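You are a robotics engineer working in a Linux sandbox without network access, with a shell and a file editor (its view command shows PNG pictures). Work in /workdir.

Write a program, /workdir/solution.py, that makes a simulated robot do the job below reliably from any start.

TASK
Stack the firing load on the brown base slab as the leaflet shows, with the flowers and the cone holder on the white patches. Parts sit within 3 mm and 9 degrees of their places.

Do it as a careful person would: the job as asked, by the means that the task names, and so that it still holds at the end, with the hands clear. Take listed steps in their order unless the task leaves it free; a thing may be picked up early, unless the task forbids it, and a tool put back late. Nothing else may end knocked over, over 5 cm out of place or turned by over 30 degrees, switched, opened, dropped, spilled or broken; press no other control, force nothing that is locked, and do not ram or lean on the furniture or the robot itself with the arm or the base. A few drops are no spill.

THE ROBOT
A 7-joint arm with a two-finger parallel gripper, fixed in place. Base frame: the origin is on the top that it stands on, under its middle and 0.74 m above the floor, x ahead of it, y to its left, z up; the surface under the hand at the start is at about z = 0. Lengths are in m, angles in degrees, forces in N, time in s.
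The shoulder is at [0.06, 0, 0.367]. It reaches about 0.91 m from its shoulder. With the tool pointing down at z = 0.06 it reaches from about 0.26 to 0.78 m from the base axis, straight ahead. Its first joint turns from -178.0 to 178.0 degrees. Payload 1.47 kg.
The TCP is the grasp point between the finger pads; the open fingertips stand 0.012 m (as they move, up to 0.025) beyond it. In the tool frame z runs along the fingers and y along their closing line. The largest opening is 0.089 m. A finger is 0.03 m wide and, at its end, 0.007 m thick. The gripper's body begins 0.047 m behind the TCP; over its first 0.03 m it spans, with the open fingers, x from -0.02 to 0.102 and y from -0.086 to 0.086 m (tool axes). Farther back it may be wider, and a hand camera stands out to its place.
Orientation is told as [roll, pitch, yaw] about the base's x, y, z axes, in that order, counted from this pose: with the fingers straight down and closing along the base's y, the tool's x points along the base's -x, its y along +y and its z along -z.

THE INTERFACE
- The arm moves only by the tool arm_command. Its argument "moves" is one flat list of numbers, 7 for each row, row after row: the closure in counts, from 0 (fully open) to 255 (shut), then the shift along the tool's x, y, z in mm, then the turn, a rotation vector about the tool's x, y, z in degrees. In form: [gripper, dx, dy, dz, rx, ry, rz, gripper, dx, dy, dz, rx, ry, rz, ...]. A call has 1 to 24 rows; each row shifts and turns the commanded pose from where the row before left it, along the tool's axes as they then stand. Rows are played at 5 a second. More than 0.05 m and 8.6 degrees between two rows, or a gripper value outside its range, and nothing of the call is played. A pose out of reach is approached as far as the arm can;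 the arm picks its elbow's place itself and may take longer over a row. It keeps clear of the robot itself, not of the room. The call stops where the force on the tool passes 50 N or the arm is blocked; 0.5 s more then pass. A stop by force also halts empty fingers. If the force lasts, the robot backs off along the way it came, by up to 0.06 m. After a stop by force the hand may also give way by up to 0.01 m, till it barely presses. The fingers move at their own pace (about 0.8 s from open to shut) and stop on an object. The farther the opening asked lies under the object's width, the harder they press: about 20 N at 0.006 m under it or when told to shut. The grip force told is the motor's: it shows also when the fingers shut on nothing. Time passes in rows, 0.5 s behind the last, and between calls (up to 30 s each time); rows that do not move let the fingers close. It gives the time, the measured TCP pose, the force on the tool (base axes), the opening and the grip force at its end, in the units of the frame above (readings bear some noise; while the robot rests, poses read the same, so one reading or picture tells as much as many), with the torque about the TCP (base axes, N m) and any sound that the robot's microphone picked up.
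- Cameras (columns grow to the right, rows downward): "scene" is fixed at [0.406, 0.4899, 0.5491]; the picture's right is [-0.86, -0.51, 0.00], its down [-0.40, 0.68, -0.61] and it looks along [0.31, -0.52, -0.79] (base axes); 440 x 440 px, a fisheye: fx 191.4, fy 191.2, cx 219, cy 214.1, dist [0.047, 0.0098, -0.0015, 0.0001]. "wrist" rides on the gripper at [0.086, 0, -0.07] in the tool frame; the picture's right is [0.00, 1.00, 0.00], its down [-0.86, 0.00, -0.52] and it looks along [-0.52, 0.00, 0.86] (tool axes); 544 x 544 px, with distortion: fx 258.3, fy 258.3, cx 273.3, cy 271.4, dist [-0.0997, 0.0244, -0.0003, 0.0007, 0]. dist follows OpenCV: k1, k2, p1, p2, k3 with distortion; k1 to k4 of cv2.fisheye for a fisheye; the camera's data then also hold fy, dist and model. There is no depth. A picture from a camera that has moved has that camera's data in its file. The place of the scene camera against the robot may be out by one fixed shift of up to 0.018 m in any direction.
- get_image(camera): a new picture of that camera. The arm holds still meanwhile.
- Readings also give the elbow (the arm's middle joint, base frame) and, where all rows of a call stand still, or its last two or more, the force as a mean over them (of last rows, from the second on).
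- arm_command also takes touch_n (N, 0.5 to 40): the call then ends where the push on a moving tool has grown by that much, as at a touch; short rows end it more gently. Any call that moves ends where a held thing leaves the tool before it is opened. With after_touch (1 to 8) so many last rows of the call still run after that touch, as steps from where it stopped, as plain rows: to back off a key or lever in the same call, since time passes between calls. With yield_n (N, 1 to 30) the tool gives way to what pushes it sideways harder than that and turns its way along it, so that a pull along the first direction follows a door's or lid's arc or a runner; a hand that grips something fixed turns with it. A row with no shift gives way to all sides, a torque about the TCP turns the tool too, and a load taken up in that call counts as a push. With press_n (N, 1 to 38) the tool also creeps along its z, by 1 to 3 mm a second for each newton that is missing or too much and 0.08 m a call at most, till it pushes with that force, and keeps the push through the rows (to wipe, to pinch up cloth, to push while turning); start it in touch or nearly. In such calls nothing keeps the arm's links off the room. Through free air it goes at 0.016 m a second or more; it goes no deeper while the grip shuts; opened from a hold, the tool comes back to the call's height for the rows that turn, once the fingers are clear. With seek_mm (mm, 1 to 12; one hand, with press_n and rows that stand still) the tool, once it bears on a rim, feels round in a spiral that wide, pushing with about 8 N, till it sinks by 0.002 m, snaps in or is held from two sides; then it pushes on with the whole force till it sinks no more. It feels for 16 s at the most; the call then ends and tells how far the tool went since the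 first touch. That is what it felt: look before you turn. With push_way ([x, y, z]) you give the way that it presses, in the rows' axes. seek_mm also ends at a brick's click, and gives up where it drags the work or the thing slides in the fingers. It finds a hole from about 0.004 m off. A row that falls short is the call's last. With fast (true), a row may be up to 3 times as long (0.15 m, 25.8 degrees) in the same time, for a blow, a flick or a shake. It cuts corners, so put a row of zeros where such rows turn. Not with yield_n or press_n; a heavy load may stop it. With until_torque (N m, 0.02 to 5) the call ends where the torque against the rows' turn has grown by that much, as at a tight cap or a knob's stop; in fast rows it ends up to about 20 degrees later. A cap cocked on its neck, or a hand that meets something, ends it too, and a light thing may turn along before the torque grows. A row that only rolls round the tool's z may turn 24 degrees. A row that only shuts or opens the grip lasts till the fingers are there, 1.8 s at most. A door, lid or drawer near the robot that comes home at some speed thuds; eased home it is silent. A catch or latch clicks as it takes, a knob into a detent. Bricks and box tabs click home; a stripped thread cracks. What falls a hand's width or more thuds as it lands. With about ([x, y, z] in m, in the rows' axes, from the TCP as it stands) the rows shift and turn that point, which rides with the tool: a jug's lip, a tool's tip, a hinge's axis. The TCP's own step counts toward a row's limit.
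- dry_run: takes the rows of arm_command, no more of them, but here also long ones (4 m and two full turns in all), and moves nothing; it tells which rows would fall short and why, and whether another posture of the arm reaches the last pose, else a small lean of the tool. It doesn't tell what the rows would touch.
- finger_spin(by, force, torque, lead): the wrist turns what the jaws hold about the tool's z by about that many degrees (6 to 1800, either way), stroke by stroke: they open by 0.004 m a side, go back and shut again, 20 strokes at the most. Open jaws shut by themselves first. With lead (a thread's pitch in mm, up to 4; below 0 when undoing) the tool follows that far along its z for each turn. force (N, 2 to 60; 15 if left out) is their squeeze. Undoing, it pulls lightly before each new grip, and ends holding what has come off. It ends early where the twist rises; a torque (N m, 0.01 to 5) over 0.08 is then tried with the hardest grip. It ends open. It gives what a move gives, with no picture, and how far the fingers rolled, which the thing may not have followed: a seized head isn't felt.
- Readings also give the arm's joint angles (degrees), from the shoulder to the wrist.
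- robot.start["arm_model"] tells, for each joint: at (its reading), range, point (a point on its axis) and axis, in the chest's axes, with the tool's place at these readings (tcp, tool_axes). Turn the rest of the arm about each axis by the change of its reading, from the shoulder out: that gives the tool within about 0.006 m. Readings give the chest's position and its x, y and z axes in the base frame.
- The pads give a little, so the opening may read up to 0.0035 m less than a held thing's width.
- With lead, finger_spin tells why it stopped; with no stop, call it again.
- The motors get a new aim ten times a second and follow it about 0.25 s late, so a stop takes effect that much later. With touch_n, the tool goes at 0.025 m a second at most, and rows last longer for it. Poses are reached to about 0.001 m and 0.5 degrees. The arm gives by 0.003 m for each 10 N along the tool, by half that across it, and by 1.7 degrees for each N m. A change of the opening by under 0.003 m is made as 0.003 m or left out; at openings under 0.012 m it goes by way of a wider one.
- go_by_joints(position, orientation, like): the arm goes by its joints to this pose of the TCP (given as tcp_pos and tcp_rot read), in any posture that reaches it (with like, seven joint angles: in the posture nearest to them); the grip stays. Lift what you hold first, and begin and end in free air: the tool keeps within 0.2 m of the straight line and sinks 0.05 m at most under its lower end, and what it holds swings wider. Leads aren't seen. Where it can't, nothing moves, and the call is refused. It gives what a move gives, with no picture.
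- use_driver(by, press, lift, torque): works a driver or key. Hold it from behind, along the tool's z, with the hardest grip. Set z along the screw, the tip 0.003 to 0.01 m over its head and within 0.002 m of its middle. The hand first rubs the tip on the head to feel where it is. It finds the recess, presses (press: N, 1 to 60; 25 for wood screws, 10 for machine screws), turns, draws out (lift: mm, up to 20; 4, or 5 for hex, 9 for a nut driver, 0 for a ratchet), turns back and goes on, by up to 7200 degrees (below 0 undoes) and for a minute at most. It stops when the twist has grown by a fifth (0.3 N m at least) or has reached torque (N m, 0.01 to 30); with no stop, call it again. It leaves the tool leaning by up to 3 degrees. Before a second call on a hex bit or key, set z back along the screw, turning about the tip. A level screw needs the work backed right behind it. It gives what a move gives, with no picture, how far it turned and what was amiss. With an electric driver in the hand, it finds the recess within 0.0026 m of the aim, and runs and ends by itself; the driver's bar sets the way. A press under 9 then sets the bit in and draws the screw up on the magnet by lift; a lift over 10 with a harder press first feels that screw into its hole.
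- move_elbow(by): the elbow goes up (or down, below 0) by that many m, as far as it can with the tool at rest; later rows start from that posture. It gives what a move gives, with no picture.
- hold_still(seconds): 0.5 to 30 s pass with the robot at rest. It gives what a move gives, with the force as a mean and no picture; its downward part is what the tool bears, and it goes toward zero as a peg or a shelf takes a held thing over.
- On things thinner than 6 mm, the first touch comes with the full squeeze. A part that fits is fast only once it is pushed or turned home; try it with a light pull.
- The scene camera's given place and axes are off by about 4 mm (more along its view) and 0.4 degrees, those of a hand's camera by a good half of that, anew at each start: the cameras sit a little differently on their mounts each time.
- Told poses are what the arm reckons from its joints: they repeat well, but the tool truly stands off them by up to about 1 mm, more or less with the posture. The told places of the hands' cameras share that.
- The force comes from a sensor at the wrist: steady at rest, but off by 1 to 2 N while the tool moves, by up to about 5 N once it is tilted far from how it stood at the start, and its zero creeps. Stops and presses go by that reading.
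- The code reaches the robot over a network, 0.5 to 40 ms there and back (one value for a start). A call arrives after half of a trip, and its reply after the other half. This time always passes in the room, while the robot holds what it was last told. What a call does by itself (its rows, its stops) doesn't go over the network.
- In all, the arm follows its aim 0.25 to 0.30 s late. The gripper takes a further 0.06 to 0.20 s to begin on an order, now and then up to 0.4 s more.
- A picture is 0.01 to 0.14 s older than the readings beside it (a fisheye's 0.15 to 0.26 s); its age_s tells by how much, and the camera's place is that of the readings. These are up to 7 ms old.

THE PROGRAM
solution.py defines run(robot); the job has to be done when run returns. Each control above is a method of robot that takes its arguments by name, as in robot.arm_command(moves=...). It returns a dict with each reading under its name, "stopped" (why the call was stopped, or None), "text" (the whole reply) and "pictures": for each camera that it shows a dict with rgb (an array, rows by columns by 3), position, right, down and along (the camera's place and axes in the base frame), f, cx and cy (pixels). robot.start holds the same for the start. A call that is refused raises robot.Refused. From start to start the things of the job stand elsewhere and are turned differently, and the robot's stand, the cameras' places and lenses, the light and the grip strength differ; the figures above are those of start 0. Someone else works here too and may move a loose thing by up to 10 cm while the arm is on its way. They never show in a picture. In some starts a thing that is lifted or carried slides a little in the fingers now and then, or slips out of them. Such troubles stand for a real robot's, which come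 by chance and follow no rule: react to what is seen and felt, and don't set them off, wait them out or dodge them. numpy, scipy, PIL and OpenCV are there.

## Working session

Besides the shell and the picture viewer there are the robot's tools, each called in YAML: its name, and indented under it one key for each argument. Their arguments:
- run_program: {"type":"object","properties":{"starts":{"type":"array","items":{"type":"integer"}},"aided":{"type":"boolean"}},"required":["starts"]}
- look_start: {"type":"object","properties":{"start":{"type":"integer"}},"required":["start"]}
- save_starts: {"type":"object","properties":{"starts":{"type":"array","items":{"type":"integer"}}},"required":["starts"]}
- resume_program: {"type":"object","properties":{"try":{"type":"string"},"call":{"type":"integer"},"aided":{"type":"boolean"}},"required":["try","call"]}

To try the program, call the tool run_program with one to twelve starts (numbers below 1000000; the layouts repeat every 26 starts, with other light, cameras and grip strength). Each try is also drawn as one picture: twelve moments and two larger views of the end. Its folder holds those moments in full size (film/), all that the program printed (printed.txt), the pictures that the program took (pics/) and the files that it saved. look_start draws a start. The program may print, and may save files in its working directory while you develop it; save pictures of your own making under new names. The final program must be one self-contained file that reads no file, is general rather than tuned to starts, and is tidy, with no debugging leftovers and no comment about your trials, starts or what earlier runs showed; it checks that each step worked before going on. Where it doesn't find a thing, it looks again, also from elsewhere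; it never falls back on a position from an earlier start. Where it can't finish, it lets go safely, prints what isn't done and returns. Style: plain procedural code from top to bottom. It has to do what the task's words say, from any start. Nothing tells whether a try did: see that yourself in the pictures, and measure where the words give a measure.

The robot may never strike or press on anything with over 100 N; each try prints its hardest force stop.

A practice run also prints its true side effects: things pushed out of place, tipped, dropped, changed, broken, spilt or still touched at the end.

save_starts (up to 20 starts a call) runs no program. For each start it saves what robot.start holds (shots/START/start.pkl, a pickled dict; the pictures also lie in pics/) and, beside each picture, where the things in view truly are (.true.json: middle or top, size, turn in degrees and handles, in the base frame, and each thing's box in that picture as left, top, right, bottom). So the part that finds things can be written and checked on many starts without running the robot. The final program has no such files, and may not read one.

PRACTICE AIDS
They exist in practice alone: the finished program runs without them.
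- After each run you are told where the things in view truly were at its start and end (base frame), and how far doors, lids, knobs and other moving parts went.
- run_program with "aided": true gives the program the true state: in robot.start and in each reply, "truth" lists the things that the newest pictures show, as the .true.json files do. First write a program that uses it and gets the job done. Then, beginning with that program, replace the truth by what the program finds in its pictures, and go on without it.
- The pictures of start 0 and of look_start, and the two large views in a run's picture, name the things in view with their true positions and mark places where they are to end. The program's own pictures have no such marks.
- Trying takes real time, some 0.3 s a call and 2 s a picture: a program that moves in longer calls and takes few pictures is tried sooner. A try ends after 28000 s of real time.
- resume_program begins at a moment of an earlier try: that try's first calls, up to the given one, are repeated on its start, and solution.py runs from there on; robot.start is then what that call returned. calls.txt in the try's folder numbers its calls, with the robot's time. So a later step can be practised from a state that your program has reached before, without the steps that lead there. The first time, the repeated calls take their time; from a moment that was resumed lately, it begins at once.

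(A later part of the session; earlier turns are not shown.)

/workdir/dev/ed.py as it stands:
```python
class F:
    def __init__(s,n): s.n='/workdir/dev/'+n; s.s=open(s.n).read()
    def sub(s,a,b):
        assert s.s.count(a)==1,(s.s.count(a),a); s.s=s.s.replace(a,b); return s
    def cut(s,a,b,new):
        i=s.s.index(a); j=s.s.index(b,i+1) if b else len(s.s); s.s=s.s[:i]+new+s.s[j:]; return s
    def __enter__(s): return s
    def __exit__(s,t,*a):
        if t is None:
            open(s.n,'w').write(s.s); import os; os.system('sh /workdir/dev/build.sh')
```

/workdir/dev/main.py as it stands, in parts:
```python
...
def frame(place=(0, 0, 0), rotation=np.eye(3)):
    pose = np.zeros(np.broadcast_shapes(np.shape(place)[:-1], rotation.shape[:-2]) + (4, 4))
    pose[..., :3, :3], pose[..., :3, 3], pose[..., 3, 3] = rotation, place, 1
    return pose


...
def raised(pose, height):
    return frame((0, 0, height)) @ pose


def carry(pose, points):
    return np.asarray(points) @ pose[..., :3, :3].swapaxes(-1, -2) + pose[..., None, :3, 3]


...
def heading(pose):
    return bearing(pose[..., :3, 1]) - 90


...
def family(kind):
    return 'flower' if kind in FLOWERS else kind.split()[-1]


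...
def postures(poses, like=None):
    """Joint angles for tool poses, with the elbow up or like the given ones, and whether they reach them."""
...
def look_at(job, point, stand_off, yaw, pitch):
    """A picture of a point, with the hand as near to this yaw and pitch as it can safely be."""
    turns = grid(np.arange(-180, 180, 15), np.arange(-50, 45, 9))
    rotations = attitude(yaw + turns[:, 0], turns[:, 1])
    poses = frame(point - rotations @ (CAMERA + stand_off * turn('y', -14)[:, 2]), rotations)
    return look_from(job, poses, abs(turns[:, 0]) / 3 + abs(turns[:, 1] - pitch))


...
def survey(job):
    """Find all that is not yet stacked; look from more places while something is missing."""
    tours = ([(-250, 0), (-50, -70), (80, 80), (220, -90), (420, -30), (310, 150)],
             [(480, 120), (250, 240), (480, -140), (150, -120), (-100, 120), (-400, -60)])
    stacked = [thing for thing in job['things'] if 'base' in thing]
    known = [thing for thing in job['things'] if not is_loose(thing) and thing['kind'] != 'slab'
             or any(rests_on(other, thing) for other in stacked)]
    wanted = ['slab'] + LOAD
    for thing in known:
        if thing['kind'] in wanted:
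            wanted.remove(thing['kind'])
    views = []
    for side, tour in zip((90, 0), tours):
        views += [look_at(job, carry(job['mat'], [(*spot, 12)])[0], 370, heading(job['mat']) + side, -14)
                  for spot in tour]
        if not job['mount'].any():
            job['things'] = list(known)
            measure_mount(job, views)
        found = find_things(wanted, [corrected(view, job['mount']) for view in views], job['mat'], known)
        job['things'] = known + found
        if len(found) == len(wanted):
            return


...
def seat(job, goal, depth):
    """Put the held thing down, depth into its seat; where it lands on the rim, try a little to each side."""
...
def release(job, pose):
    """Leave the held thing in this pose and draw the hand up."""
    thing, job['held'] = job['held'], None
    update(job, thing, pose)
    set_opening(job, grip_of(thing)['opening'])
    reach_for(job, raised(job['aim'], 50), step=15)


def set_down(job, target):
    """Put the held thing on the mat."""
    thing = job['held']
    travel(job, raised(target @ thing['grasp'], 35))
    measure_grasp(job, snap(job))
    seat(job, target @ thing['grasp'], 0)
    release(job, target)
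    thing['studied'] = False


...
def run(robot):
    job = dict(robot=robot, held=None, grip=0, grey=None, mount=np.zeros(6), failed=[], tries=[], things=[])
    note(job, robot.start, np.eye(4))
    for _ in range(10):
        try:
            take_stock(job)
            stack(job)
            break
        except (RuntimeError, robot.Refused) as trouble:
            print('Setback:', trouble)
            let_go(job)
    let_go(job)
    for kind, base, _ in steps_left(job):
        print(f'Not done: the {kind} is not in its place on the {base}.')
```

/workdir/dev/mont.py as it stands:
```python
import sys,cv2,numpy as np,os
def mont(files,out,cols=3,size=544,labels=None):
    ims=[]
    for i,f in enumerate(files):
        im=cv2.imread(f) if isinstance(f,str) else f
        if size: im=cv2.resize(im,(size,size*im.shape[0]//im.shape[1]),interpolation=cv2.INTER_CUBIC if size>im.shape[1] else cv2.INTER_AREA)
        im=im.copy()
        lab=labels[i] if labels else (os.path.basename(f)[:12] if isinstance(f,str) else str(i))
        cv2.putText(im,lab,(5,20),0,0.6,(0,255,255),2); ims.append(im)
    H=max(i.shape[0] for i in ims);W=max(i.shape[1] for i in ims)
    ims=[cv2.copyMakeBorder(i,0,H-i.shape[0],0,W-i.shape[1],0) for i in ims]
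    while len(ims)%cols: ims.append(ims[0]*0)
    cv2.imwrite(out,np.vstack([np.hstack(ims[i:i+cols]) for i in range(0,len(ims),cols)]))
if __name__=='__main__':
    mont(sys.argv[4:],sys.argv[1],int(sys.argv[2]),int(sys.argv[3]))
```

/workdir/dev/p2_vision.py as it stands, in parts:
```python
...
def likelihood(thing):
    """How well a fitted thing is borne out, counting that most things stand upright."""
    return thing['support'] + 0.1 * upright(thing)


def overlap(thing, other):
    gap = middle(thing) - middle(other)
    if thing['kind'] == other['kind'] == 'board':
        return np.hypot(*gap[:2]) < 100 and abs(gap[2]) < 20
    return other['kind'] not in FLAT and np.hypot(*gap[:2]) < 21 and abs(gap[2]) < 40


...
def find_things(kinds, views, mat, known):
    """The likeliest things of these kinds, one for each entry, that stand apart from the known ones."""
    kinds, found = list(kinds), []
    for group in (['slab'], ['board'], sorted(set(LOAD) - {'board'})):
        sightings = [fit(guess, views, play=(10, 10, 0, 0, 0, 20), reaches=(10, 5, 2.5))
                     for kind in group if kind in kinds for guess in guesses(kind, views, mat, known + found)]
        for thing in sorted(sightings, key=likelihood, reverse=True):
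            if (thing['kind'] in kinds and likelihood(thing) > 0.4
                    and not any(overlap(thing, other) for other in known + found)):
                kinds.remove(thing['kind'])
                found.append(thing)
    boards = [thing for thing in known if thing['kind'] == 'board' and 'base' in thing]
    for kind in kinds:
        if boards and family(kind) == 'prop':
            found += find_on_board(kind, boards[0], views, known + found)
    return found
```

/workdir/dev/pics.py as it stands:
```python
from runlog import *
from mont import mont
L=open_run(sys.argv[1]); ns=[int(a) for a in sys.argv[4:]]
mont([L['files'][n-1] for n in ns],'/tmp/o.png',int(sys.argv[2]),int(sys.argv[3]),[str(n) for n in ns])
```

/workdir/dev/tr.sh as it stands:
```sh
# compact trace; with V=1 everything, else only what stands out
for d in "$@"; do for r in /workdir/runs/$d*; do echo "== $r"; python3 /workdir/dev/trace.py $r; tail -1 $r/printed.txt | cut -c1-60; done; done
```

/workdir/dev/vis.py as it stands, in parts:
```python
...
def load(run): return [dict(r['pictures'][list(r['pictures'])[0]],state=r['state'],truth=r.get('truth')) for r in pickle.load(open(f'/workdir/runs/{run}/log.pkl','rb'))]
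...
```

View /tmp/o.png

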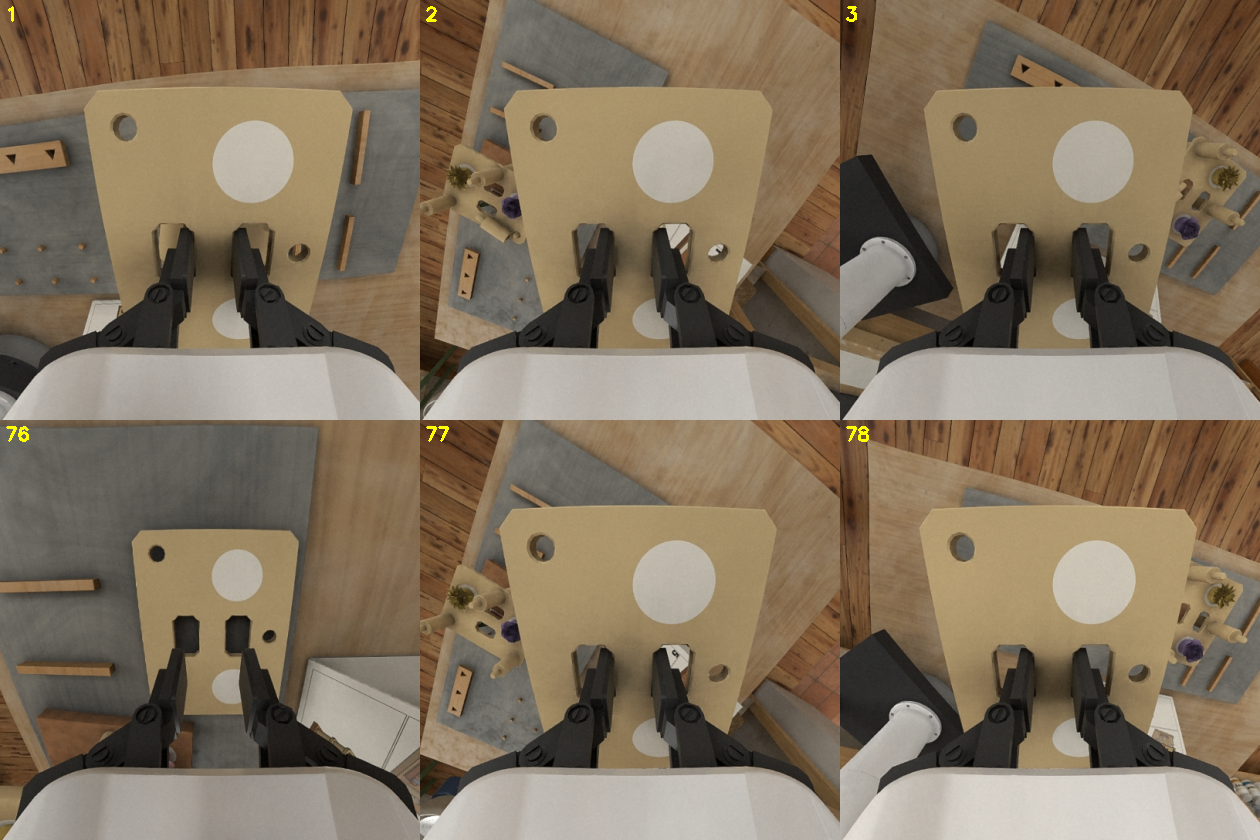

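```bash
cd /workdir/dev; python - <<'E'
from ed import F
with F('p2_vision.py') as f:
    f.sub("""            if (thing['kind'] in kinds and likelihood(thing) > 0.4
                    and not any(overlap(thing, other) for other in known + found)):
""","""            if (thing['kind'] in kinds and likelihood(thing) > (0.5 if family(thing['kind']) == 'prop' else 0.4)
                    and not any(overlap(thing, other) for other in known + found)):
""")
with F('p4_look.py') as f:
    f.sub("""    for side, tour in zip((90, 0), tours):
        views += [look_at(job, carry(job['mat'], [(*spot, 12)])[0], 370, heading(job['mat']) + side, -14)
                  for spot in tour]
""","""    for side, tour in zip((90, 0), tours):
        yaw = heading(job['mat']) + side + 25 * job['setbacks']
        views += [look_at(job, point, 370, yaw, -14) for point in carry(job['mat'], [(*spot, 12) for spot in tour])]
""")
    f.sub('''look from more places while something is missing."""''','''look from more places while something is missing, and anew after a setback."""''')
with F('p5_job.py') as f:
    f.sub("""    seat(job, target @ thing['grasp'], 0)
    release(job, target)
""","""    goal = target @ thing['grasp']
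    if not postures(np.array([goal, raised(goal, 50)]), job['joints'])[1].all():  # it has tipped in the fingers
        goal = frame(goal[:3, 3], job['aim'][:3, :3])
    seat(job, goal, 0)
    release(job, target)
""")
    f.sub("""    for _ in range(10):
        try:""","""    while job['setbacks'] < 10:
        try:""")
    f.sub("""            print('Setback:', trouble)
""","""            print('Setback:', trouble)
            job['setbacks'] += 1
""")
    f.sub("""job = dict(robot=robot, held=None, grip=0, grey=None, mount=np.zeros(6), failed=[], tries=[], things=[])""",
          """job = dict(robot=robot, held=None, grip=0, grey=None, mount=np.zeros(6), things=[], failed=[], tries=[], setbacks=0)""")
E
sed -i 's/    if k\[3\].startswith(. .): rows\[-1\].append(t)/    if k[3].startswith(" ") and rows: rows[-1].append(t)/' trace.py
awk 'length>120{print FILENAME": "FNR": "length}' main.py; python -c "import main"; python -m pyflakes main.py; cat ../solution.py
```

```text
main.py: 668: 121
main.py: 937: 123
main.py: 1315: 122
main.py: 1329: 122
import sys; sys.path.insert(0,'/workdir/dev'); import wrap; from wrap import run
python3.13: No module named pyflakes
```

run_program:
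  starts: [10,15,16,18,19,21,24,23]
  aided: true

```text
start 10: the program ran to its end; ended at 753 s after 521 calls; force stops 1, the hardest at 50 N; side effects: none; picture: runs/027_start10/film.png
truly, at the start (base frame, m): kiln base slab middle [0.612, -0.067, 0.026], turned 135.0 degrees; tall kiln prop middle [0.428, -0.035, 0.056], turned 0.0 degrees; tall kiln prop middle [0.278, 0.165, 0.056], turned -4.0 degrees; tall kiln prop middle [0.319, 0.132, 0.056], turned 48.0 degrees; kiln shelf board middle [0.861, -0.171, 0.029], turned 135.0 degrees; short kiln prop middle [0.489, 0.004, 0.047], turned 172.0 degrees; short kiln prop middle [0.407, 0.221, 0.047], turned -123.0 degrees; short kiln prop middle [0.412, 0.294, 0.047], turned -100.0 degrees; kiln shelf board middle [0.745, -0.288, 0.029], turned 135.0 degrees; unfired rose middle [0.46, 0.157, 0.03], turned 135.0 degrees; unfired dahlia middle [0.374, 0.176, 0.028], turned 38.0 degrees; unfired peony middle [0.628, 0.124, 0.03], turned -43.0 degrees; cone holder middle [0.722, -0.008, 0.02], turned -13.0 degrees; green firing cone middle [0.479, 0.253, 0.041], turned 135.0 degrees; white firing cone middle [0.578, 0.154, 0.041], turned 135.0 degrees; blue firing cone middle [0.529, 0.204, 0.041], turned 135.0 degrees
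truly, at the end (base frame, m): kiln base slab middle [0.612, -0.067, 0.026], turned 135.0 degrees; tall kiln prop middle [0.577, -0.102, 0.074], turned 79.0 degrees; kiln shelf board middle [0.612, -0.066, 0.105], turned 135.0 degrees; short kiln prop middle [0.696, -0.085, 0.144], turned -45.0 degrees; short kiln prop middle [0.577, -0.102, 0.144], turned 16.0 degrees; kiln shelf board middle [0.613, -0.067, 0.166], turned 135.0 degrees; unfired rose middle [0.552, -0.048, 0.048], turned -139.0 degrees; unfired dahlia middle [0.638, -0.118, 0.125], turned 38.0 degrees; unfired peony middle [0.562, -0.041, 0.127], turned -5.0 degrees; cone holder middle [0.641, -0.037, 0.038], turned 136.0 degrees; white firing cone middle [0.641, -0.038, 0.063], turned 136.0 degrees; blue firing cone middle [0.62, -0.017, 0.063], turned 135.0 degrees; kiln ware board middle [0.626, -0.053, 0.012], turned 135.0 degrees; firing load leaflet middle [0.464, -0.292, 0.133], turned 134.0 degrees
Setback: the hand did not get where it was sent
calls 521 pics 103 1210s {'arm_command': 570, 'go_by_joints': 303, 'hold_still': 130, 'get_image': 110}

start 15: the program ran to its end; ended at 677 s after 484 calls; force stops 0; side effects: none; picture: runs/027_start15/film.png
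truly, at the start (base frame, m): kiln base slab middle [0.43, 0.435, 0.026], turned 180.0 degrees; tall kiln prop middle [0.29, 0.494, 0.056], turned -135.0 degrees; tall kiln prop middle [0.046, 0.404, 0.056], turned -3.0 degrees; tall kiln prop middle [0.13, 0.512, 0.056], turned -85.0 degrees; kiln shelf board middle [0.68, 0.538, 0.029], turned 180.0 degrees; short kiln prop middle [0.499, 0.296, 0.047], turned 55.0 degrees; short kiln prop middle [0.103, 0.314, 0.047], turned -76.0 degrees; short kiln prop middle [0.109, 0.363, 0.047], turned -157.0 degrees; kiln shelf board middle [0.68, 0.373, 0.029], turned 180.0 degrees; unfired rose middle [0.026, 0.317, 0.03], turned -154.0 degrees; unfired dahlia middle [0.028, 0.462, 0.028], turned 112.0 degrees; unfired peony middle [0.189, 0.472, 0.03], turned -84.0 degrees; cone holder middle [0.494, 0.567, 0.02], turned -165.0 degrees; white firing cone middle [0.25, 0.568, 0.041], turned 180.0 degrees; firing load leaflet middle [0.43, 0.17, 0.133], turned 180.0 degrees; kiln ware board middle [0.43, 0.455, 0.012], turned 180.0 degrees
truly, at the end (base frame, m): kiln base slab middle [0.43, 0.435, 0.026], turned 180.0 degrees; kiln shelf board middle [0.431, 0.436, 0.105], turned 180.0 degrees; short kiln prop middle [0.503, 0.483, 0.144], turned 57.0 degrees; short kiln prop middle [0.431, 0.386, 0.144], turned -107.0 degrees; kiln shelf board middle [0.431, 0.436, 0.166], turned 180.0 degrees; unfired rose middle [0.374, 0.407, 0.048], turned -66.0 degrees; unfired peony middle [0.377, 0.417, 0.127], turned -81.0 degrees; cone holder middle [0.429, 0.477, 0.038], turned 180.0 degrees; blue firing cone middle [0.4, 0.476, 0.063], turned 179.0 degrees; kiln ware board middle [0.43, 0.455, 0.012], turned 180.0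 degrees; firing load leaflet middle [0.43, 0.17, 0.133], turned 180.0 degrees
calls 484 pics 93 1079s {'arm_command': 554, 'go_by_joints': 213, 'hold_still': 107, 'get_image': 101}

start 16: the program ran to its end; ended at 647 s after 457 calls; force stops 0; side effects: none; picture: runs/027_start16/film.png
truly, at the start (base frame, m): kiln base slab middle [0.429, 0.432, 0.026], turned 179.0 degrees; tall kiln prop middle [0.336, 0.602, 0.056], turned 12.0 degrees; tall kiln prop middle [0.053, 0.578, 0.056], turned -44.0 degrees; tall kiln prop middle [0.134, 0.343, 0.056], turned 29.0 degrees; kiln shelf board middle [0.68, 0.533, 0.029], turned 179.0 degrees; short kiln prop middle [0.227, 0.321, 0.047], turned -80.0 degrees; short kiln prop middle [0.022, 0.467, 0.047], turned 68.0 degrees; short kiln prop middle [0.043, 0.419, 0.047], turned 73.0 degrees; kiln shelf board middle [0.678, 0.368, 0.029], turned 179.0 degrees; unfired rose middle [0.164, 0.486, 0.03], turned 179.0 degrees; unfired dahlia middle [0.079, 0.486, 0.028], turned 179.0 degrees; unfired peony middle [0.268, 0.511, 0.03], turned -82.0 degrees; cone holder middle [0.456, 0.551, 0.02], turned -163.0 degrees; green firing cone middle [0.11, 0.568, 0.041], turned 179.0 degrees; white firing cone middle [0.25, 0.567, 0.041], turned 179.0 degrees; blue firing cone middle [0.18, 0.568, 0.041], turned 179.0 degrees
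truly, at the end (base frame, m): kiln base slab middle [0.429, 0.433, 0.026], turned 179.0 degrees; tall kiln prop middle [0.501, 0.479, 0.074], turned -43.0 degrees; kiln shelf board middle [0.429, 0.433, 0.105], turned 179.0 degrees; short kiln prop middle [0.502, 0.479, 0.144], turned -45.0 degrees; short kiln prop middle [0.429, 0.384, 0.144], turned 81.0 degrees; short kiln prop middle [0.358, 0.481, 0.144], turned 149.0 degrees; kiln shelf board middle [0.43, 0.433, 0.166], turned 179.0 degrees; unfired rose middle [0.373, 0.407, 0.048], turned -179.0 degrees; unfired peony middle [0.375, 0.416, 0.127], turned -86.0 degrees; cone holder middle [0.429, 0.476, 0.038], turned 179.0 degrees; blue firing cone middle [0.4, 0.476, 0.063], turned 178.0 degrees; kiln ware board middle [0.429, 0.452, 0.012], turned 179.0 degrees; firing load leaflet middle [0.423, 0.163, 0.133], turned 179.0 degrees
calls 457 pics 86 1024s {'arm_command': 539, 'go_by_joints': 199, 'hold_still': 101, 'get_image': 91}

start 18: the program ran to its end; ended at 614 s after 433 calls; force stops 0; side effects: none; picture: runs/027_start18/film.png
truly, at the start (base frame, m): kiln base slab middle [0.612, -0.067, 0.026], turned 135.0 degrees; tall kiln prop middle [0.52, -0.141, 0.056], turned 129.0 degrees; tall kiln prop middle [0.307, 0.184, 0.056], turned -2.0 degrees; tall kiln prop middle [0.433, 0.292, 0.056], turned 84.0 degrees; kiln shelf board middle [0.861, -0.171, 0.029], turned 135.0 degrees; short kiln prop middle [0.513, 0.291, 0.047], turned 175.0 degrees; short kiln prop middle [0.25, 0.145, 0.047], turned -117.0 degrees; short kiln prop middle [0.339, 0.12, 0.047], turned -145.0 degrees; kiln shelf board middle [0.745, -0.288, 0.029], turned 135.0 degrees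; unfired rose middle [0.437, 0.14, 0.03], turned -24.0 degrees; unfired dahlia middle [0.399, 0.216, 0.028], turned 135.0 degrees; unfired peony middle [0.503, 0.066, 0.03], turned 95.0 degrees; cone holder middle [0.686, 0.048, 0.02], turned -99.0 degrees; green firing cone middle [0.479, 0.253, 0.041], turned 135.0 degrees; white firing cone middle [0.578, 0.154, 0.041], turned 135.0 degrees; blue firing cone middle [0.529, 0.204, 0.041], turned 135.0 degrees
truly, at the end (base frame, m): kiln base slab middle [0.612, -0.067, 0.026], turned 135.0 degrees; tall kiln prop middle [0.595, 0.017, 0.074], turned 120.0 degrees; tall kiln prop middle [0.696, -0.085, 0.074], turned 86.0 degrees; kiln shelf board middle [0.613, -0.067, 0.105], turned 135.0 degrees; short kiln prop middle [0.577, -0.102, 0.144], turned 175.0 degrees; short kiln prop middle [0.595, 0.017, 0.144], turned -113.0 degrees; short kiln prop middle [0.697, -0.085, 0.144], turned -118.0 degrees; kiln shelf board middle [0.612, -0.067, 0.166], turned 135.0 degrees; unfired rose middle [0.554, -0.048, 0.048], turned -24.0 degrees; unfired peony middle [0.561, -0.041, 0.127], turned 145.0 degrees; cone holder middle [0.642, -0.037, 0.038], turned 135.0 degrees; blue firing cone middle [0.621, -0.017, 0.063], turned 134.0 degrees; kiln ware board middle [0.626, -0.053, 0.012], turned 135.0 degrees; firing load leaflet middle [0.441, -0.274, 0.133], turned 133.0 degrees
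calls 433 pics 81 1031s {'arm_command': 519, 'go_by_joints': 209, 'hold_still': 107, 'get_image': 88}

start 19: the program ran to its end; ended at 631 s after 456 calls; force stops 0; side effects: none; picture: runs/027_start19/film.png
truly, at the start (base frame, m): kiln base slab middle [0.625, -0.08, 0.026], turned 156.0 degrees; tall kiln prop middle [0.44, 0.072, 0.056], turned 24.0 degrees; tall kiln prop middle [0.338, 0.06, 0.056], turned -158.0 degrees; tall kiln prop middle [0.399, 0.151, 0.056], turned -127.0 degrees; kiln shelf board middle [0.867, -0.173, 0.029], turned 134.0 degrees; short kiln prop middle [0.669, 0.111, 0.047], turned 62.0 degrees; short kiln prop middle [0.384, 0.081, 0.047], turned -175.0 degrees; short kiln prop middle [0.32, 0.192, 0.047], turned -123.0 degrees; kiln shelf board middle [0.749, -0.289, 0.029], turned 134.0 degrees; unfired rose middle [0.436, 0.321, 0.03], turned -159.0 degrees; unfired dahlia middle [0.447, 0.181, 0.028], turned -56.0 degrees; unfired peony middle [0.512, 0.086, 0.03], turned -144.0 degrees; cone holder middle [0.711, 0.024, 0.02], turned 134.0 degrees; green firing cone middle [0.489, 0.254, 0.041], turned 134.0 degrees; white firing cone middle [0.587, 0.154, 0.041], turned 134.0 degrees; blue firing cone middle [0.538, 0.204, 0.041], turned 134.0 degrees
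truly, at the end (base frame, m): kiln base slab middle [0.625, -0.08, 0.026], turned 156.0 degrees; tall kiln prop middle [0.711, -0.066, 0.074], turned 27.0 degrees; tall kiln prop middle [0.579, -0.007, 0.074], turned 159.0 degrees; kiln shelf board middle [0.626, -0.08, 0.105], turned 156.0 degrees; short kiln prop middle [0.606, -0.126, 0.144], turned 81.0 degrees; short kiln prop middle [0.711, -0.067, 0.144], turned -99.0 degrees; short kiln prop middle [0.58, -0.008, 0.144], turned -98.0 degrees; kiln shelf board middle [0.627, -0.08, 0.166], turned 156.0 degrees; unfired rose middle [0.564, -0.083, 0.048], turned -137.0 degrees; unfired peony middle [0.57, -0.074, 0.127], turned -74.0 degrees; cone holder middle [0.644, -0.042, 0.038], turned 156.0 degrees; blue firing cone middle [0.617, -0.03, 0.063], turned 156.0 degrees; kiln ware board middle [0.633, -0.053, 0.012], turned 134.0 degrees; firing load leaflet middle [0.43, -0.273, 0.133], turned 139.0 degrees
calls 456 pics 86 1049s {'arm_command': 534, 'go_by_joints': 209, 'hold_still': 105, 'get_image': 89}

start 21: the program ran to its end; ended at 628 s after 453 calls; force stops 0; side effects: none; picture: runs/027_start21/film.png
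truly, at the start (base frame, m): kiln base slab middle [0.605, -0.061, 0.026], turned 136.0 degrees; tall kiln prop middle [0.404, 0.027, 0.056], turned -63.0 degrees; tall kiln prop middle [0.344, 0.131, 0.056], turned 169.0 degrees; tall kiln prop middle [0.295, 0.081, 0.056], turned -124.0 degrees; kiln shelf board middle [0.856, -0.161, 0.029], turned 136.0 degrees; short kiln prop middle [0.456, -0.085, 0.047], turned 155.0 degrees; short kiln prop middle [0.521, 0.252, 0.047], turned -52.0 degrees; short kiln prop middle [0.326, 0.2, 0.047], turned 8.0 degrees; kiln shelf board middle [0.741, -0.28, 0.029], turned 136.0 degrees; unfired rose middle [0.45, 0.16, 0.03], turned 136.0 degrees; unfired dahlia middle [0.401, 0.237, 0.028], turned 31.0 degrees; unfired peony middle [0.55, 0.106, 0.03], turned -32.0 degrees; cone holder middle [0.756, -0.025, 0.02], turned -150.0 degrees; green firing cone middle [0.468, 0.257, 0.041], turned 136.0 degrees; white firing cone middle [0.569, 0.16, 0.041], turned 136.0 degrees; blue firing cone middle [0.518, 0.208, 0.041], turned 136.0 degrees
truly, at the end (base frame, m): kiln base slab middle [0.605, -0.061, 0.026], turned 136.0 degrees; tall kiln prop middle [0.57, -0.096, 0.074], turned -59.0 degrees; kiln shelf board middle [0.605, -0.06, 0.105], turned 136.0 degrees; short kiln prop middle [0.69, -0.077, 0.144], turned 1.0 degrees; short kiln prop middle [0.571, -0.097, 0.144], turned 8.0 degrees; kiln shelf board middle [0.606, -0.061, 0.166], turned 136.0 degrees; unfired rose middle [0.547, -0.043, 0.048], turned 126.0 degrees; unfired dahlia middle [0.632, -0.111, 0.125], turned 15.0 degrees; unfired peony middle [0.555, -0.036, 0.127], turned -28.0 degrees; cone holder middle [0.635, -0.031, 0.038], turned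 136.0 degrees; blue firing cone middle [0.614, -0.011, 0.063], turned 136.0 degrees; kiln ware board middle [0.619, -0.047, 0.012], turned 136.0 degrees; firing load leaflet middle [0.425, -0.254, 0.133], turned 135.0 degrees
calls 453 pics 83 1014s {'arm_command': 535, 'go_by_joints': 201, 'hold_still': 99, 'get_image': 88}

start 24: the program ran to its end; ended at 729 s after 529 calls; force stops 0; side effects: none; picture: runs/027_start24/film.png
truly, at the start (base frame, m): kiln base slab middle [0.612, -0.067, 0.026], turned 135.0 degrees; tall kiln prop middle [0.634, -0.23, 0.056], turned -134.0 degrees; tall kiln prop middle [0.422, 0.124, 0.056], turned -13.0 degrees; tall kiln prop middle [0.303, 0.197, 0.056], turned 89.0 degrees; kiln shelf board middle [0.861, -0.171, 0.029], turned 135.0 degrees; short kiln prop middle [0.484, 0.006, 0.047], turned 66.0 degrees; short kiln prop middle [0.51, 0.269, 0.047], turned -126.0 degrees; short kiln prop middle [0.33, 0.084, 0.047], turned -35.0 degrees; kiln shelf board middle [0.745, -0.288, 0.029], turned 135.0 degrees; unfired rose middle [0.431, 0.319, 0.03], turned 6.0 degrees; unfired dahlia middle [0.247, 0.127, 0.028], turned -83.0 degrees; unfired peony middle [0.446, -0.074, 0.03], turned -176.0 degrees; cone holder middle [0.704, 0.025, 0.02], turned 135.0 degrees; green firing cone middle [0.479, 0.253, 0.041], turned 135.0 degrees; white firing cone middle [0.578, 0.154, 0.041], turned 135.0 degrees; blue firing cone middle [0.529, 0.204, 0.041], turned 135.0 degrees
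truly, at the end (base frame, m): kiln base slab middle [0.612, -0.067, 0.026], turned 135.0 degrees; tall kiln prop middle [0.595, 0.017, 0.074], turned -130.0 degrees; kiln shelf board middle [0.612, -0.067, 0.105], turned 135.0 degrees; short kiln prop middle [0.697, -0.084, 0.144], turned 174.0 degrees; short kiln prop middle [0.577, -0.102, 0.144], turned 34.0 degrees; short kiln prop middle [0.595, 0.017, 0.144], turned 26.0 degrees; kiln shelf board middle [0.613, -0.067, 0.166], turned 135.0 degrees; unfired rose middle [0.554, -0.049, 0.048], turned 1.0 degrees; unfired peony middle [0.561, -0.042, 0.127], turned -167.0 degrees; cone holder middle [0.642, -0.036, 0.038], turned 135.0 degrees; blue firing cone middle [0.621, -0.016, 0.063], turned 135.0 degrees; kiln ware board middle [0.626, -0.053, 0.012], turned 135.0 degrees; firing load leaflet middle [0.449, -0.287, 0.133], turned 136.0 degrees
calls 529 pics 98 1202s {'arm_command': 624, 'go_by_joints': 238, 'hold_still': 122, 'get_image': 102}

start 23: the program ran to its end; ended at 1327 s after 870 calls; force stops 0; side effects: none; picture: runs/027_start23/film.png
truly, at the start (base frame, m): kiln base slab middle [0.703, -0.069, 0.026], turned -139.0 degrees; tall kiln prop middle [0.39, -0.039, 0.056], turned -134.0 degrees; tall kiln prop middle [0.35, 0.046, 0.056], turned 135.0 degrees; tall kiln prop middle [0.407, 0.184, 0.056], turned -30.0 degrees; kiln shelf board middle [0.861, -0.171, 0.029], turned 135.0 degrees; short kiln prop middle [0.564, -0.038, 0.047], turned -34.0 degrees; short kiln prop middle [0.377, 0.238, 0.047], turned 93.0 degrees; short kiln prop middle [0.365, 0.125, 0.047], turned -158.0 degrees; kiln shelf board middle [0.745, -0.288, 0.029], turned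 135.0 degrees; unfired rose middle [0.46, 0.157, 0.03], turned 135.0 degrees; unfired dahlia middle [0.418, 0.285, 0.028], turned -37.0 degrees; unfired peony middle [0.552, -0.151, 0.03], turned -102.0 degrees; cone holder middle [0.628, 0.099, 0.02], turned -41.0 degrees; green firing cone middle [0.479, 0.253, 0.041], turned 135.0 degrees; white firing cone middle [0.578, 0.154, 0.041], turned 135.0 degrees; blue firing cone middle [0.529, 0.204, 0.041], turned 135.0 degrees
truly, at the end (base frame, m): kiln base slab middle [0.703, -0.069, 0.026], turned -139.0 degrees; tall kiln prop middle [0.727, 0.013, 0.074], turned 134.0 degrees; tall kiln prop middle [0.618, -0.081, 0.074], turned -147.0 degrees; tall kiln prop middle [0.736, -0.107, 0.074], turned 61.0 degrees; kiln shelf board middle [0.703, -0.069, 0.105], turned -139.0 degrees; short kiln prop middle [0.736, -0.107, 0.144], turned 56.0 degrees; short kiln prop middle [0.679, -0.263, 0.024], turned 138.0 degrees; short kiln prop middle [0.727, 0.014, 0.144], turned -41.0 degrees; kiln shelf board middle [0.743, -0.288, 0.034], turned 135.0 degrees; unfired dahlia middle [0.755, -0.048, 0.125], turned 27.0 degrees; unfired peony middle [0.674, -0.118, 0.127], turned 50.0 degrees; cone holder middle [0.675, -0.037, 0.038], turned -140.0 degrees; green firing cone middle [0.697, -0.015, 0.063], turned -21.0 degrees; white firing cone middle [0.675, -0.037, 0.063], turned -140.0 degrees; blue firing cone middle [0.654, -0.056, 0.063], turned -140.0 degrees; firing load leaflet middle [0.425, -0.254, 0.133], turned 135.0 degrees
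Setback: the green cone is not where it was seen
Setback: no green cone is to be seen
Setback: no green cone is to be seen
Setback: the green cone is not where it was seen
Setback: the green cone is not where it was seen
Setback: no green cone is to be seen
Setback: the fingers missed the green cone
Setback: the green cone is not where it was seen
Setback: the hand did not get where it was sent
Setback: a prop no longer stands
Not done: the board is not in its place on the board.
calls 870 pics 199 1818s {'arm_command': 666, 'go_by_joints': 538, 'hold_still': 210, 'get_image': 202}
```

```bash
cd /workdir/dev; sh tr.sh 027; python score.py 027
```

```text
== /workdir/runs/027_start10
43 p13 mount [0.63, -1.4, -2.45, -0.34, 0.07, -0.08]
43 p13 survey peony 0.57 19
53 p16 rose [459 155 30] y-219 p-0; REQ ('arm_command', 'stopped in row 7: the force on the tool changed by as much a', [0.4593, 0.1556, 0.0636], [0.0, 0.1, -0.2], 0.062)
60 p17 ## Setback: the hand did not get where it was sent
79 p23 survey 19
ro C ho
123 p32 STOP arm_command stopped in row 1: the force on the tool passed its limit at 50 N (the readings are from after the stop)
C gr wh bl C ta ta ta C
282 p58 board [860 -170 28] y-225 p-42;
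da pe C pe C da C
426 p87 short [411 294 47] y-42 p-0; hand s0.56 [0. -0. -11.9]; gap -11.7 [0.6 -0.2]
sh sh C bo
calls 521 pics 103 1210s {'arm_command': 570, 'go_by_joints'
== /workdir/runs/027_start15
43 p13 mount [0.21, -1.06, -1.68, -0.21, 0.48, -0.13]
43 p13 survey 19
ro C ho
100 p24 CHECK AGAIN
C ho gr wh bl C ta ta ta C
270 p53 board [680 538 28] y-172 p-42;
da pe C da C sh sh
430 p83 short [102 315 47] y-182 p-0; THERE? True [[4, 4, 4, 4, 4, 4, 4]]
C bo
calls 484 pics 93 1079s {'arm_command': 554, 'go_by_joints':
== /workdir/runs/027_start16
43 p13 mount [-0.46, 1.63, 1.19, 0.03, 0.21, -0.1]
43 p13 survey 19
ro C ho
100 p24 green [111 572 41] y-181 p-0; off [-1.7 -0.2]
wh bl C ta ta ta C
240 p46 board [681 533 28] y-173 p-42;
da pe C da C sh sh sh C bo
calls 457 pics 86 1024s {'arm_command': 539, 'go_by_joints':
== /workdir/runs/027_start18
43 p13 mount [0.29, -0.78, -2.23, -0.26, 0.06, 0.12]
43 p13 survey 19
ro C ho
100 p24 green [481 255 41] y-226 p-0; off [-1.8 -0.4]
wh bl C ta ta ta C
241 p46 board [862 -170 28] y-221 p-42;
da pe C sh sh sh C bo
calls 433 pics 81 1031s {'arm_command': 519, 'go_by_joints':
== /workdir/runs/027_start19
44 p13 mount [1.72, 0.86, -2.38, -0.0, -0.23, -0.29]
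44 p13 survey rose 0.58 19
ro C ho gr wh
143 p30 blue [541 206 41] y-226 p-0; off [-1.2 -1.1]
C ho C ta ta ta C
265 p51 board [868 -174 28] y-222 p-42;
283 p54 REFUSED go_by_joints it found no way there; nothing moved [18.3 27.9 -14.6 133.5 39.5 -22.2 -10.2]
da pe C sh sh sh C bo
calls 456 pics 86 1049s {'arm_command': 534, 'go_by_joints':
== /workdir/runs/027_start21
43 p13 mount [-0.66, -2.29, 1.06, -0.01, -0.19, 0.26]
43 p13 survey 19
ro C ho gr wh
143 p30 short [521 252 47] y-98 p-0; SET DOWN [460.5 136.2 12.] tilt 0
bl C ta ta ta C
259 p48 board [856 -161 28] y-224 p-42;
da pe C sh sh sh C bo
calls 453 pics 83 1014s {'arm_command': 535, 'go_by_joints':
== /workdir/runs/027_start23
43 p13 mount [-1.19, 0.86, -2.18, -0.21, 0.01, 0.09]
43 p13 survey 19
ro C ho
104 p24 green [481 254 41] y-226 p-0; hand s0.32 [0. 0. -10.]; green s0.19 [0.9 2.1]
125 p27 CHECK green s0.45 [2.6 2.7]; AGAIN
132 p29 green [699 -15 63] y-141 p-0; green s0.23 [-1.7 -0.5]; REQ ('hold_still', '', [0.7, -0.0163, 0.1386], [-0.1, -0.1, 0.1], 0.0256)
137 p30 ## Setback: the green cone is not where it was seen
C
180 p44 survey 18 REQ ('hold_still', '', [0.8094, -0.2424, 0.2599], [-0.1, 0.3, -0.6], 0.0256)
180 p44 ## Setback: no green cone is to be seen
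C
223 p58 survey 18 REQ ('hold_still', '', [0.8012, -0.307, 0.2589], [0.1, 0.2, -0.5], 0.0256)
223 p58 ## Setback: no green cone is to be seen
C
248 p66 survey dahlia 0.42, green cone 0.32 19
248 p66 green [703 -14 59] y-179 p-0; green s0.29 [7.1 -0.9]; REQ ('hold_still', '', [0.703, -0.0158, 0.1339], [0.1, 0.1, -0.1], 0.0256)
253 p67 ## Setback: the green cone is not where it was seen
C
278 p75 survey dahlia 0.58, green cone 0.33 19
278 p75 green [702 -15 59] y-192 p-0; green s0.31/39 [5.1 -0.5]; REQ ('hold_still', '', [0.7009, -0.0169, 0.1349], [-0.1, 0.0, -0.1], 0.0256)
283 p76 ## Setback: the green cone is not where it was seen
C
330 p90 survey 18 REQ ('hold_still', '', [0.8014, -0.3063, 0.2588], [-0.1, 0.5, -0.5], 0.0256)
330 p90 ## Setback: no green cone is to be seen
C
355 p98 survey green cone 0.40 19
355 p98 green [708 5 59] y79 p-0; REQ ('arm_command', '', [0.7057, 0.0052, 0.0693], [0.2, -0.4, 0.8], 0.0)
363 p99 ## Setback: the fingers missed the green cone
365 p99 CHECK holder s0.08 [-0.2 -3.1]
389 p107 survey 19
C ho
413 p112 green [708 -20 59] y-70 p-0; green s0.09/35 [-2.9 -1.8]; REQ ('hold_still', '', [0.7059, -0.021, 0.1345], [0.3, 0.3, -0.3], 0.0252)
419 p113 ## Setback: the green cone is not where it was seen
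C
444 p121 survey 19
444 p121 green [697 -17 59] y-256 p-0; green s0.91/35 [-0.8 3.5]; gap 7.7 [-0.4 -0.3]; gap 7.7 [0.7 -0.2]; gap -3.4 [-0.9 -0.2]; off [-1.9 -0.1]
469 p124 white [580 155 41] y-44 p-0; off [-2.1 1.]
490 p127 blue [531 205 41] y-46 p-0; off [-2. 3.3]
C ho C ta ta ta C
613 p148 board [862 -171 28] y-225 p-42;
649 p156 dahlia [418 285 28] y-180 p-0; REQ ('arm_command', 'stopped in row 9: the force on the tool changed by as much a', [0.4178, 0.2848, 0.0607], [0.6, 0.3, 0.2], 0.0616)
657 p157 ## Setback: the hand did not get where it was sent
C
682 p165 survey 19
da pe C pe C sh sh sh C bo
849 p196 SOUND heard: thud THERE? False [[1, 1, 1, 1, 1, 1, 1], [4, 4, 3, 3, 3, 3, 3]]; REQ ('hold_still', '', [0.4878, 0.0886, 0.3653], [0.7, 0.3, -3.9], 0.0252)
857 p198 ## Setback: a prop no longer stands SET DOWN [743.5 -288.5 24.] tilt 0; gap 12.5 [-0.3 0.3]
870 p199 ## Not done: the board is not in its place on the board.
calls 870 pics 199 1818s {'arm_command': 666, 'go_by_joints'
== /workdir/runs/027_start24
43 p13 mount [1.1, -0.0, 1.58, -0.25, -0.17, -0.28]
43 p13 survey 19
ro C ro C ro C
131 p31 rose [554 -46 48] y-225 p0; rose s0.93/28 [-0.5 -2.1]
C ho
177 p39 short [511 269 47] y-161 p-0; SET DOWN [527. 74.9 12.] tilt 0
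gr wh bl C ta ta ta C
336 p63 board [862 -171 28] y-225 p-42; hand s0.93 [-1.1 -0.6 -3.9] ry1.2
da pe C sh sh sh C bo
calls 529 pics 98 1202s {'arm_command': 624, 'go_by_joints':
027_start10 ro 1.3 ho 0.8 gr 0.1 wh 0.8 bl 1.1 ta 0.5 ta 0.3 ta 0.4 bo 1.0 da 0.6 pe 1.0 sh 0.5 sh 0.3 sh 0.4 bo 1.0
027_start15 ro 1.0 ho 1.0 gr 1.3 wh 0.2 bl 1.3 ta 0.0 ta 1.0 ta 1.0 bo 1.4 da 1.4 pe 1.0 sh 1.4 sh 1.4 sh 1.4 bo 1.4
027_start16 ro 1.5 ho 1.1 gr 0.8 wh 0.6 bl 1.0 ta 0.4 ta 0.6 ta 0.6 bo 0.0 da 1.4 pe 0.4 sh 1.2 sh 0.4 sh 0.4 bo 1.0
027_start18 ro 0.7 ho 0.4 gr 0.0 wh 0.7 bl 0.1 ta 0.5 ta 0.3 ta 0.7 bo 1.0 da 0.6 pe 0.5 sh 0.5 sh 0.9 sh 0.7 bo 0.0
027_start19 ro 0.6 ho 1.8 gr 1.5 wh 0.9 bl 1.3 ta 0.6 ta 1.2 ta 0.8 bo 1.0 da 2.2 pe 1.7 sh 1.5 sh 1.1 sh 1.5 bo 2.0
027_start21 ro 1.0 ho 0.7 gr 1.1 wh 0.9 bl 0.7 ta 0.8 ta 0.7 ta 0.2 bo 1.0 da 1.0 pe 1.3 sh 0.9 sh 0.8 sh 0.2 bo 1.0
027_start23 ro 0.6 ho 0.6 gr 3.5y118 wh 0.8 bl 0.3 ta 0.4 ta 0.6 ta 0.7 bo 0.0 da 0.9 pe 0.2 sh 0.4 sh 0.4 sh 0.4 bo 0.0z-12
027_start24 ro 1.3 ho 1.3 gr 1.4 wh 0.7 bl 1.0 ta 0.5 ta 0.7 ta 0.7 bo 0.0 da 0.5 pe 0.4 sh 0.5 sh 1.1 sh 0.7 bo 1.0
```

```bash
cd /workdir/runs; sed -n '/^\[5[0-9] /,/^\[13[0-9] /p' 027_start10/trace.txt | cut -c1-200; sed -n 118,130p 027_start10/calls.txt; ls 027_start10 027_start10/film; cd ../dev; python pics.py 027_start10 3 420 16 17 18 30 31 32 33 34 35
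```

```text
[53 p16 81s] study rose s0.85 tilt 0
[53 p16 81s] PICK rose [459 155  30] y-219 p-0 
[58 p17 91s]   rose s1.00/20 [-0.2  0.1]
[60 p17 94s]   REQ ('arm_command', 'stopped in row 7: the force on the tool changed by as much a', [0.4593, 0.1556, 0.0636], [0.0, 0.1, -0.2], 0.062)
[60 p17 94s] ## Setback: the hand did not get where it was sent
[79 p23 118s] survey  19
[88 p26 142s] study rose s0.89 tilt 0
[88 p26 142s] PICK rose [421 119  30] y-41 p-0 
[93 p27 148s]   rose s0.81/28 [ 0.4 -0.1]
[97 p27 155s]  w44.9
[102 p28 164s]  hand s0.81 [-0.1  0.2  0. ] 
[102 p28 164s]   slab s0.81 [ 0.3 -0.1]
[104 p28 168s]  gap -0.0 [-0.1  0.6] 
[108 p29 171s]   slab s0.77 [-0.2 -0.1]
[108 p29 171s]   rose s0.89/28 [0.1 0.4]
[108 p29 171s]  off [ 0.2 -0.4]
[108 p29 171s] CHECK
[115 p31 180s]   slab s0.83 [0.2 0.3]
[115 p31 180s]   rose s0.82 [-0.4 -0.7]
[115 p31 180s] PICK holder [721  -7  19] y-193 p-0 
[120 p32 186s]   holder s0.93 [0.5 0.1]
[123 p32 192s] STOP arm_command stopped in row 1: the force on the tool passed its limit at 50 N (the readings are from after the stop); the commanded pose is now the measured one
[124 p32 193s]  w26.0
[129 p33 200s]  hand s0.58 [-0.   0.  -1.4] 
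[129 p33 200s]   slab s0.86 [ 0.3 -0. ]
[131 p33 204s]  gap -1.9 [-0.5  0. ] 
118 185.3 s arm_command
119 186.4 s hold_still
120 186.4 s get_image
121 187.4 s arm_command
122 190.4 s arm_command
123 191.5 s arm_command
124 192.6 s arm_command
125 194.0 s arm_command
126 197.7 s go_by_joints
127 198.8 s arm_command
128 199.8 s hold_still
129 199.9 s get_image
130 200.8 s arm_command
027_start10:
calls.txt
film
film.png
log.pkl
pics
printed.txt
solution.py
trace.txt

027_start10/film:
00_0s.png
01_22s.png
02_74s.png
03_96s.png
04_134s.png
05_170s.png
06_240s.png
07_302s.png
08_378s.png
09_468s.png
10_648s.png
11_753s.png
```

View /tmp/o.png

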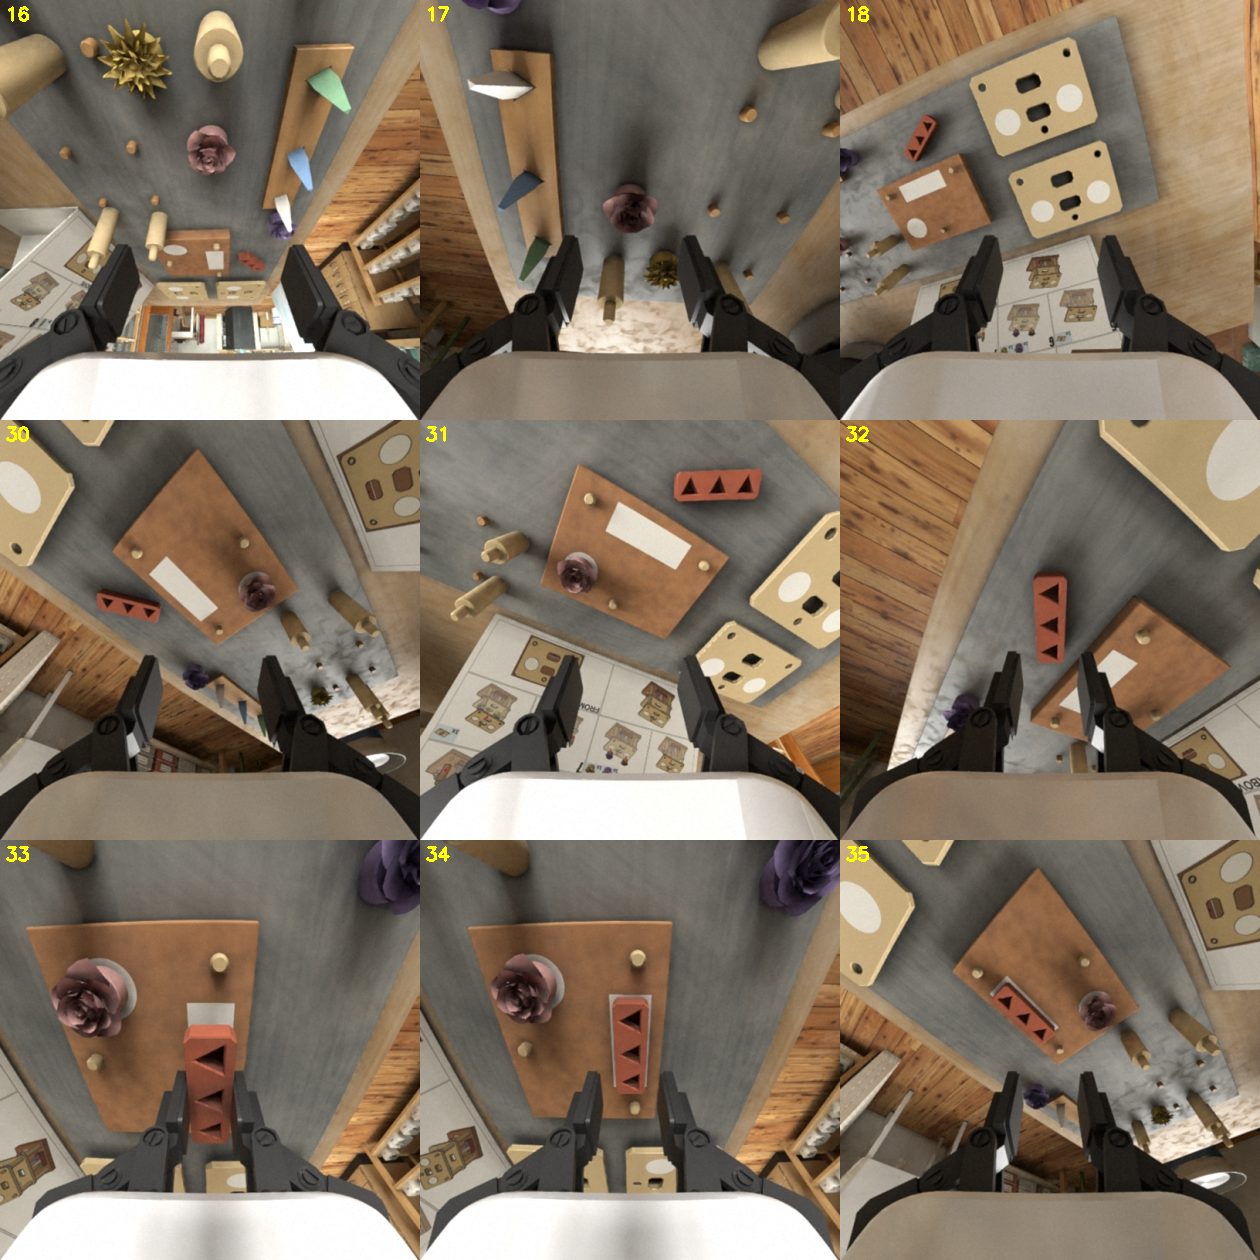

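```bash
cd /workdir/dev; python - <<'E'
import pickle,numpy as np,glob
np.set_printoptions(precision=2,suppress=True)
L=pickle.load(open('../runs/027_start10/log.pkl','rb'))
for e in L['err']:
    if 118<=e[0]<=126 or 56<=e[0]<=62: print(e)
for n in (17,18,32,33):
    print(n,[(t['name'],t['centre'],t.get('yaw')) for t in L['truth'][n] if 'rose' in t['name'] or 'holder' in t['name']])
E
grep -h "STOP" ../runs/0[12]*/trace.txt | cut -c1-160 | sort | uniq -c | head -20
```

```text
(56, False, array([ 0.77,  0.11, -0.68]), array([459.8, 155.6, 102.9]))
(57, False, array([ 0.04, -0.22, -0.48]), array([459.3, 155.3, 102.9]))
(59, False, array([ 0.47,  0.21, -0.18]), array([459.5, 155.7,  98.4]))
(60, True, array([ 0.27,  0.11, 25.02]), array([459.3, 155.6,  63.6]))
(61, False, array([-1. , -0.4,  0. ]), array([458.3, 155.2, 280. ]))
(62, False, array([0.38, 1.04, 0.43]), array([ 741.3, -255.6,  293.7]))
(118, False, array([ 0.36, -0.05, -0.55]), array([721.2,  -7. , 103.1]))
(119, False, array([-0.25,  0.17,  0.51]), array([720.7,  -6.8, 104. ]))
(121, False, array([ 0.49,  0.44, -0.05]), array([721.8,  -6.4,  98.6]))
(122, False, array([0.09, 0.34, 0.45]), array([721.4,  -6.5,  39.1]))
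(123, True, array([-0.14, -0.26,  0.51]), array([721.2,  -7. ,  39.3]))
(124, False, array([ 0.3,  0.4, -0. ]), array([721.5,  -6.6,  69.3]))
(125, False, array([-0.19, -0.32,  0.  ]), array([721.1,  -7.2, 160. ]))
(126, False, array([ 0.33, -0.11,  0.  ]), array([641.1, -36.8, 160. ]))
17 [('unfired rose', [0.46, 0.157, 0.03], 135.0), ('cone holder', [0.722, -0.008, 0.02], -13.0)]
18 [('unfired rose', [0.422, 0.12, 0.03], 135.0), ('cone holder', [0.722, -0.008, 0.02], -13.0)]
32 [('unfired rose', [0.552, -0.048, 0.048], -139.0), ('cone holder', [0.722, -0.008, 0.02], -13.0)]
33 [('unfired rose', [0.552, -0.048, 0.048], -139.0), ('cone holder', [0.64, -0.036, 0.068], 135.0)]
      1 [123 p32 192s] STOP arm_command stopped in row 1: the force on the tool passed its limit at 50 N (the readings are from after the stop); the commanded pose is n
      1 [321 p60 441s] STOP arm_command stopped in row 1: the held thing left the tool; the commanded pose is now the measured one
      1 [400 p73 549s] STOP arm_command stopped in row 7: the arm was blocked (hand on something outside); the commanded pose is now the measured one
      1 [438 p84 602s] STOP arm_command stopped in row 11: the arm was blocked (hand on something outside); the commanded pose is now the measured one
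      1 [476 p95 651s] STOP arm_command stopped in row 7: the arm was blocked; the commanded pose is now the measured one
      1 [514 p106 701s] STOP arm_command stopped in row 10: the arm was blocked (hand on something outside); the commanded pose is now the measured one
      1 [552 p117 752s] STOP arm_command stopped in row 11: the arm was blocked (hand on something outside); the commanded pose is now the measured one
      1 [590 p128 804s] STOP arm_command stopped in row 11: the arm was blocked (hand on something outside); the commanded pose is now the measured one
      1 [62 p17 94s] STOP arm_command stopped in row 3: the held thing left the tool; the commanded pose is now the measured one
      1 [628 p139 856s] STOP arm_command stopped in row 11: the arm was blocked (hand on something outside); the commanded pose is now the measured one
      1 [64 p20 96s] STOP arm_command stopped in row 3: the held thing left the tool; the commanded pose is now the measured one
      1 [656 p133 854s] STOP arm_command stopped in row 3: the held thing left the tool; the commanded pose is now the measured one
      1 [666 p150 906s] STOP arm_command stopped in row 7: the arm was blocked; the commanded pose is now the measured one
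      1 [704 p161 956s] STOP arm_command stopped in row 11: the arm was blocked (hand on something outside); the commanded pose is now the measured one
      1 [742 p172 1009s] STOP arm_command stopped in row 11: the arm was blocked (hand on something outside); the commanded pose is now the measured one
      1 [934 p219 1386s] STOP arm_command stopped in row 1: the held thing left the tool; the commanded pose is now the measured one
```

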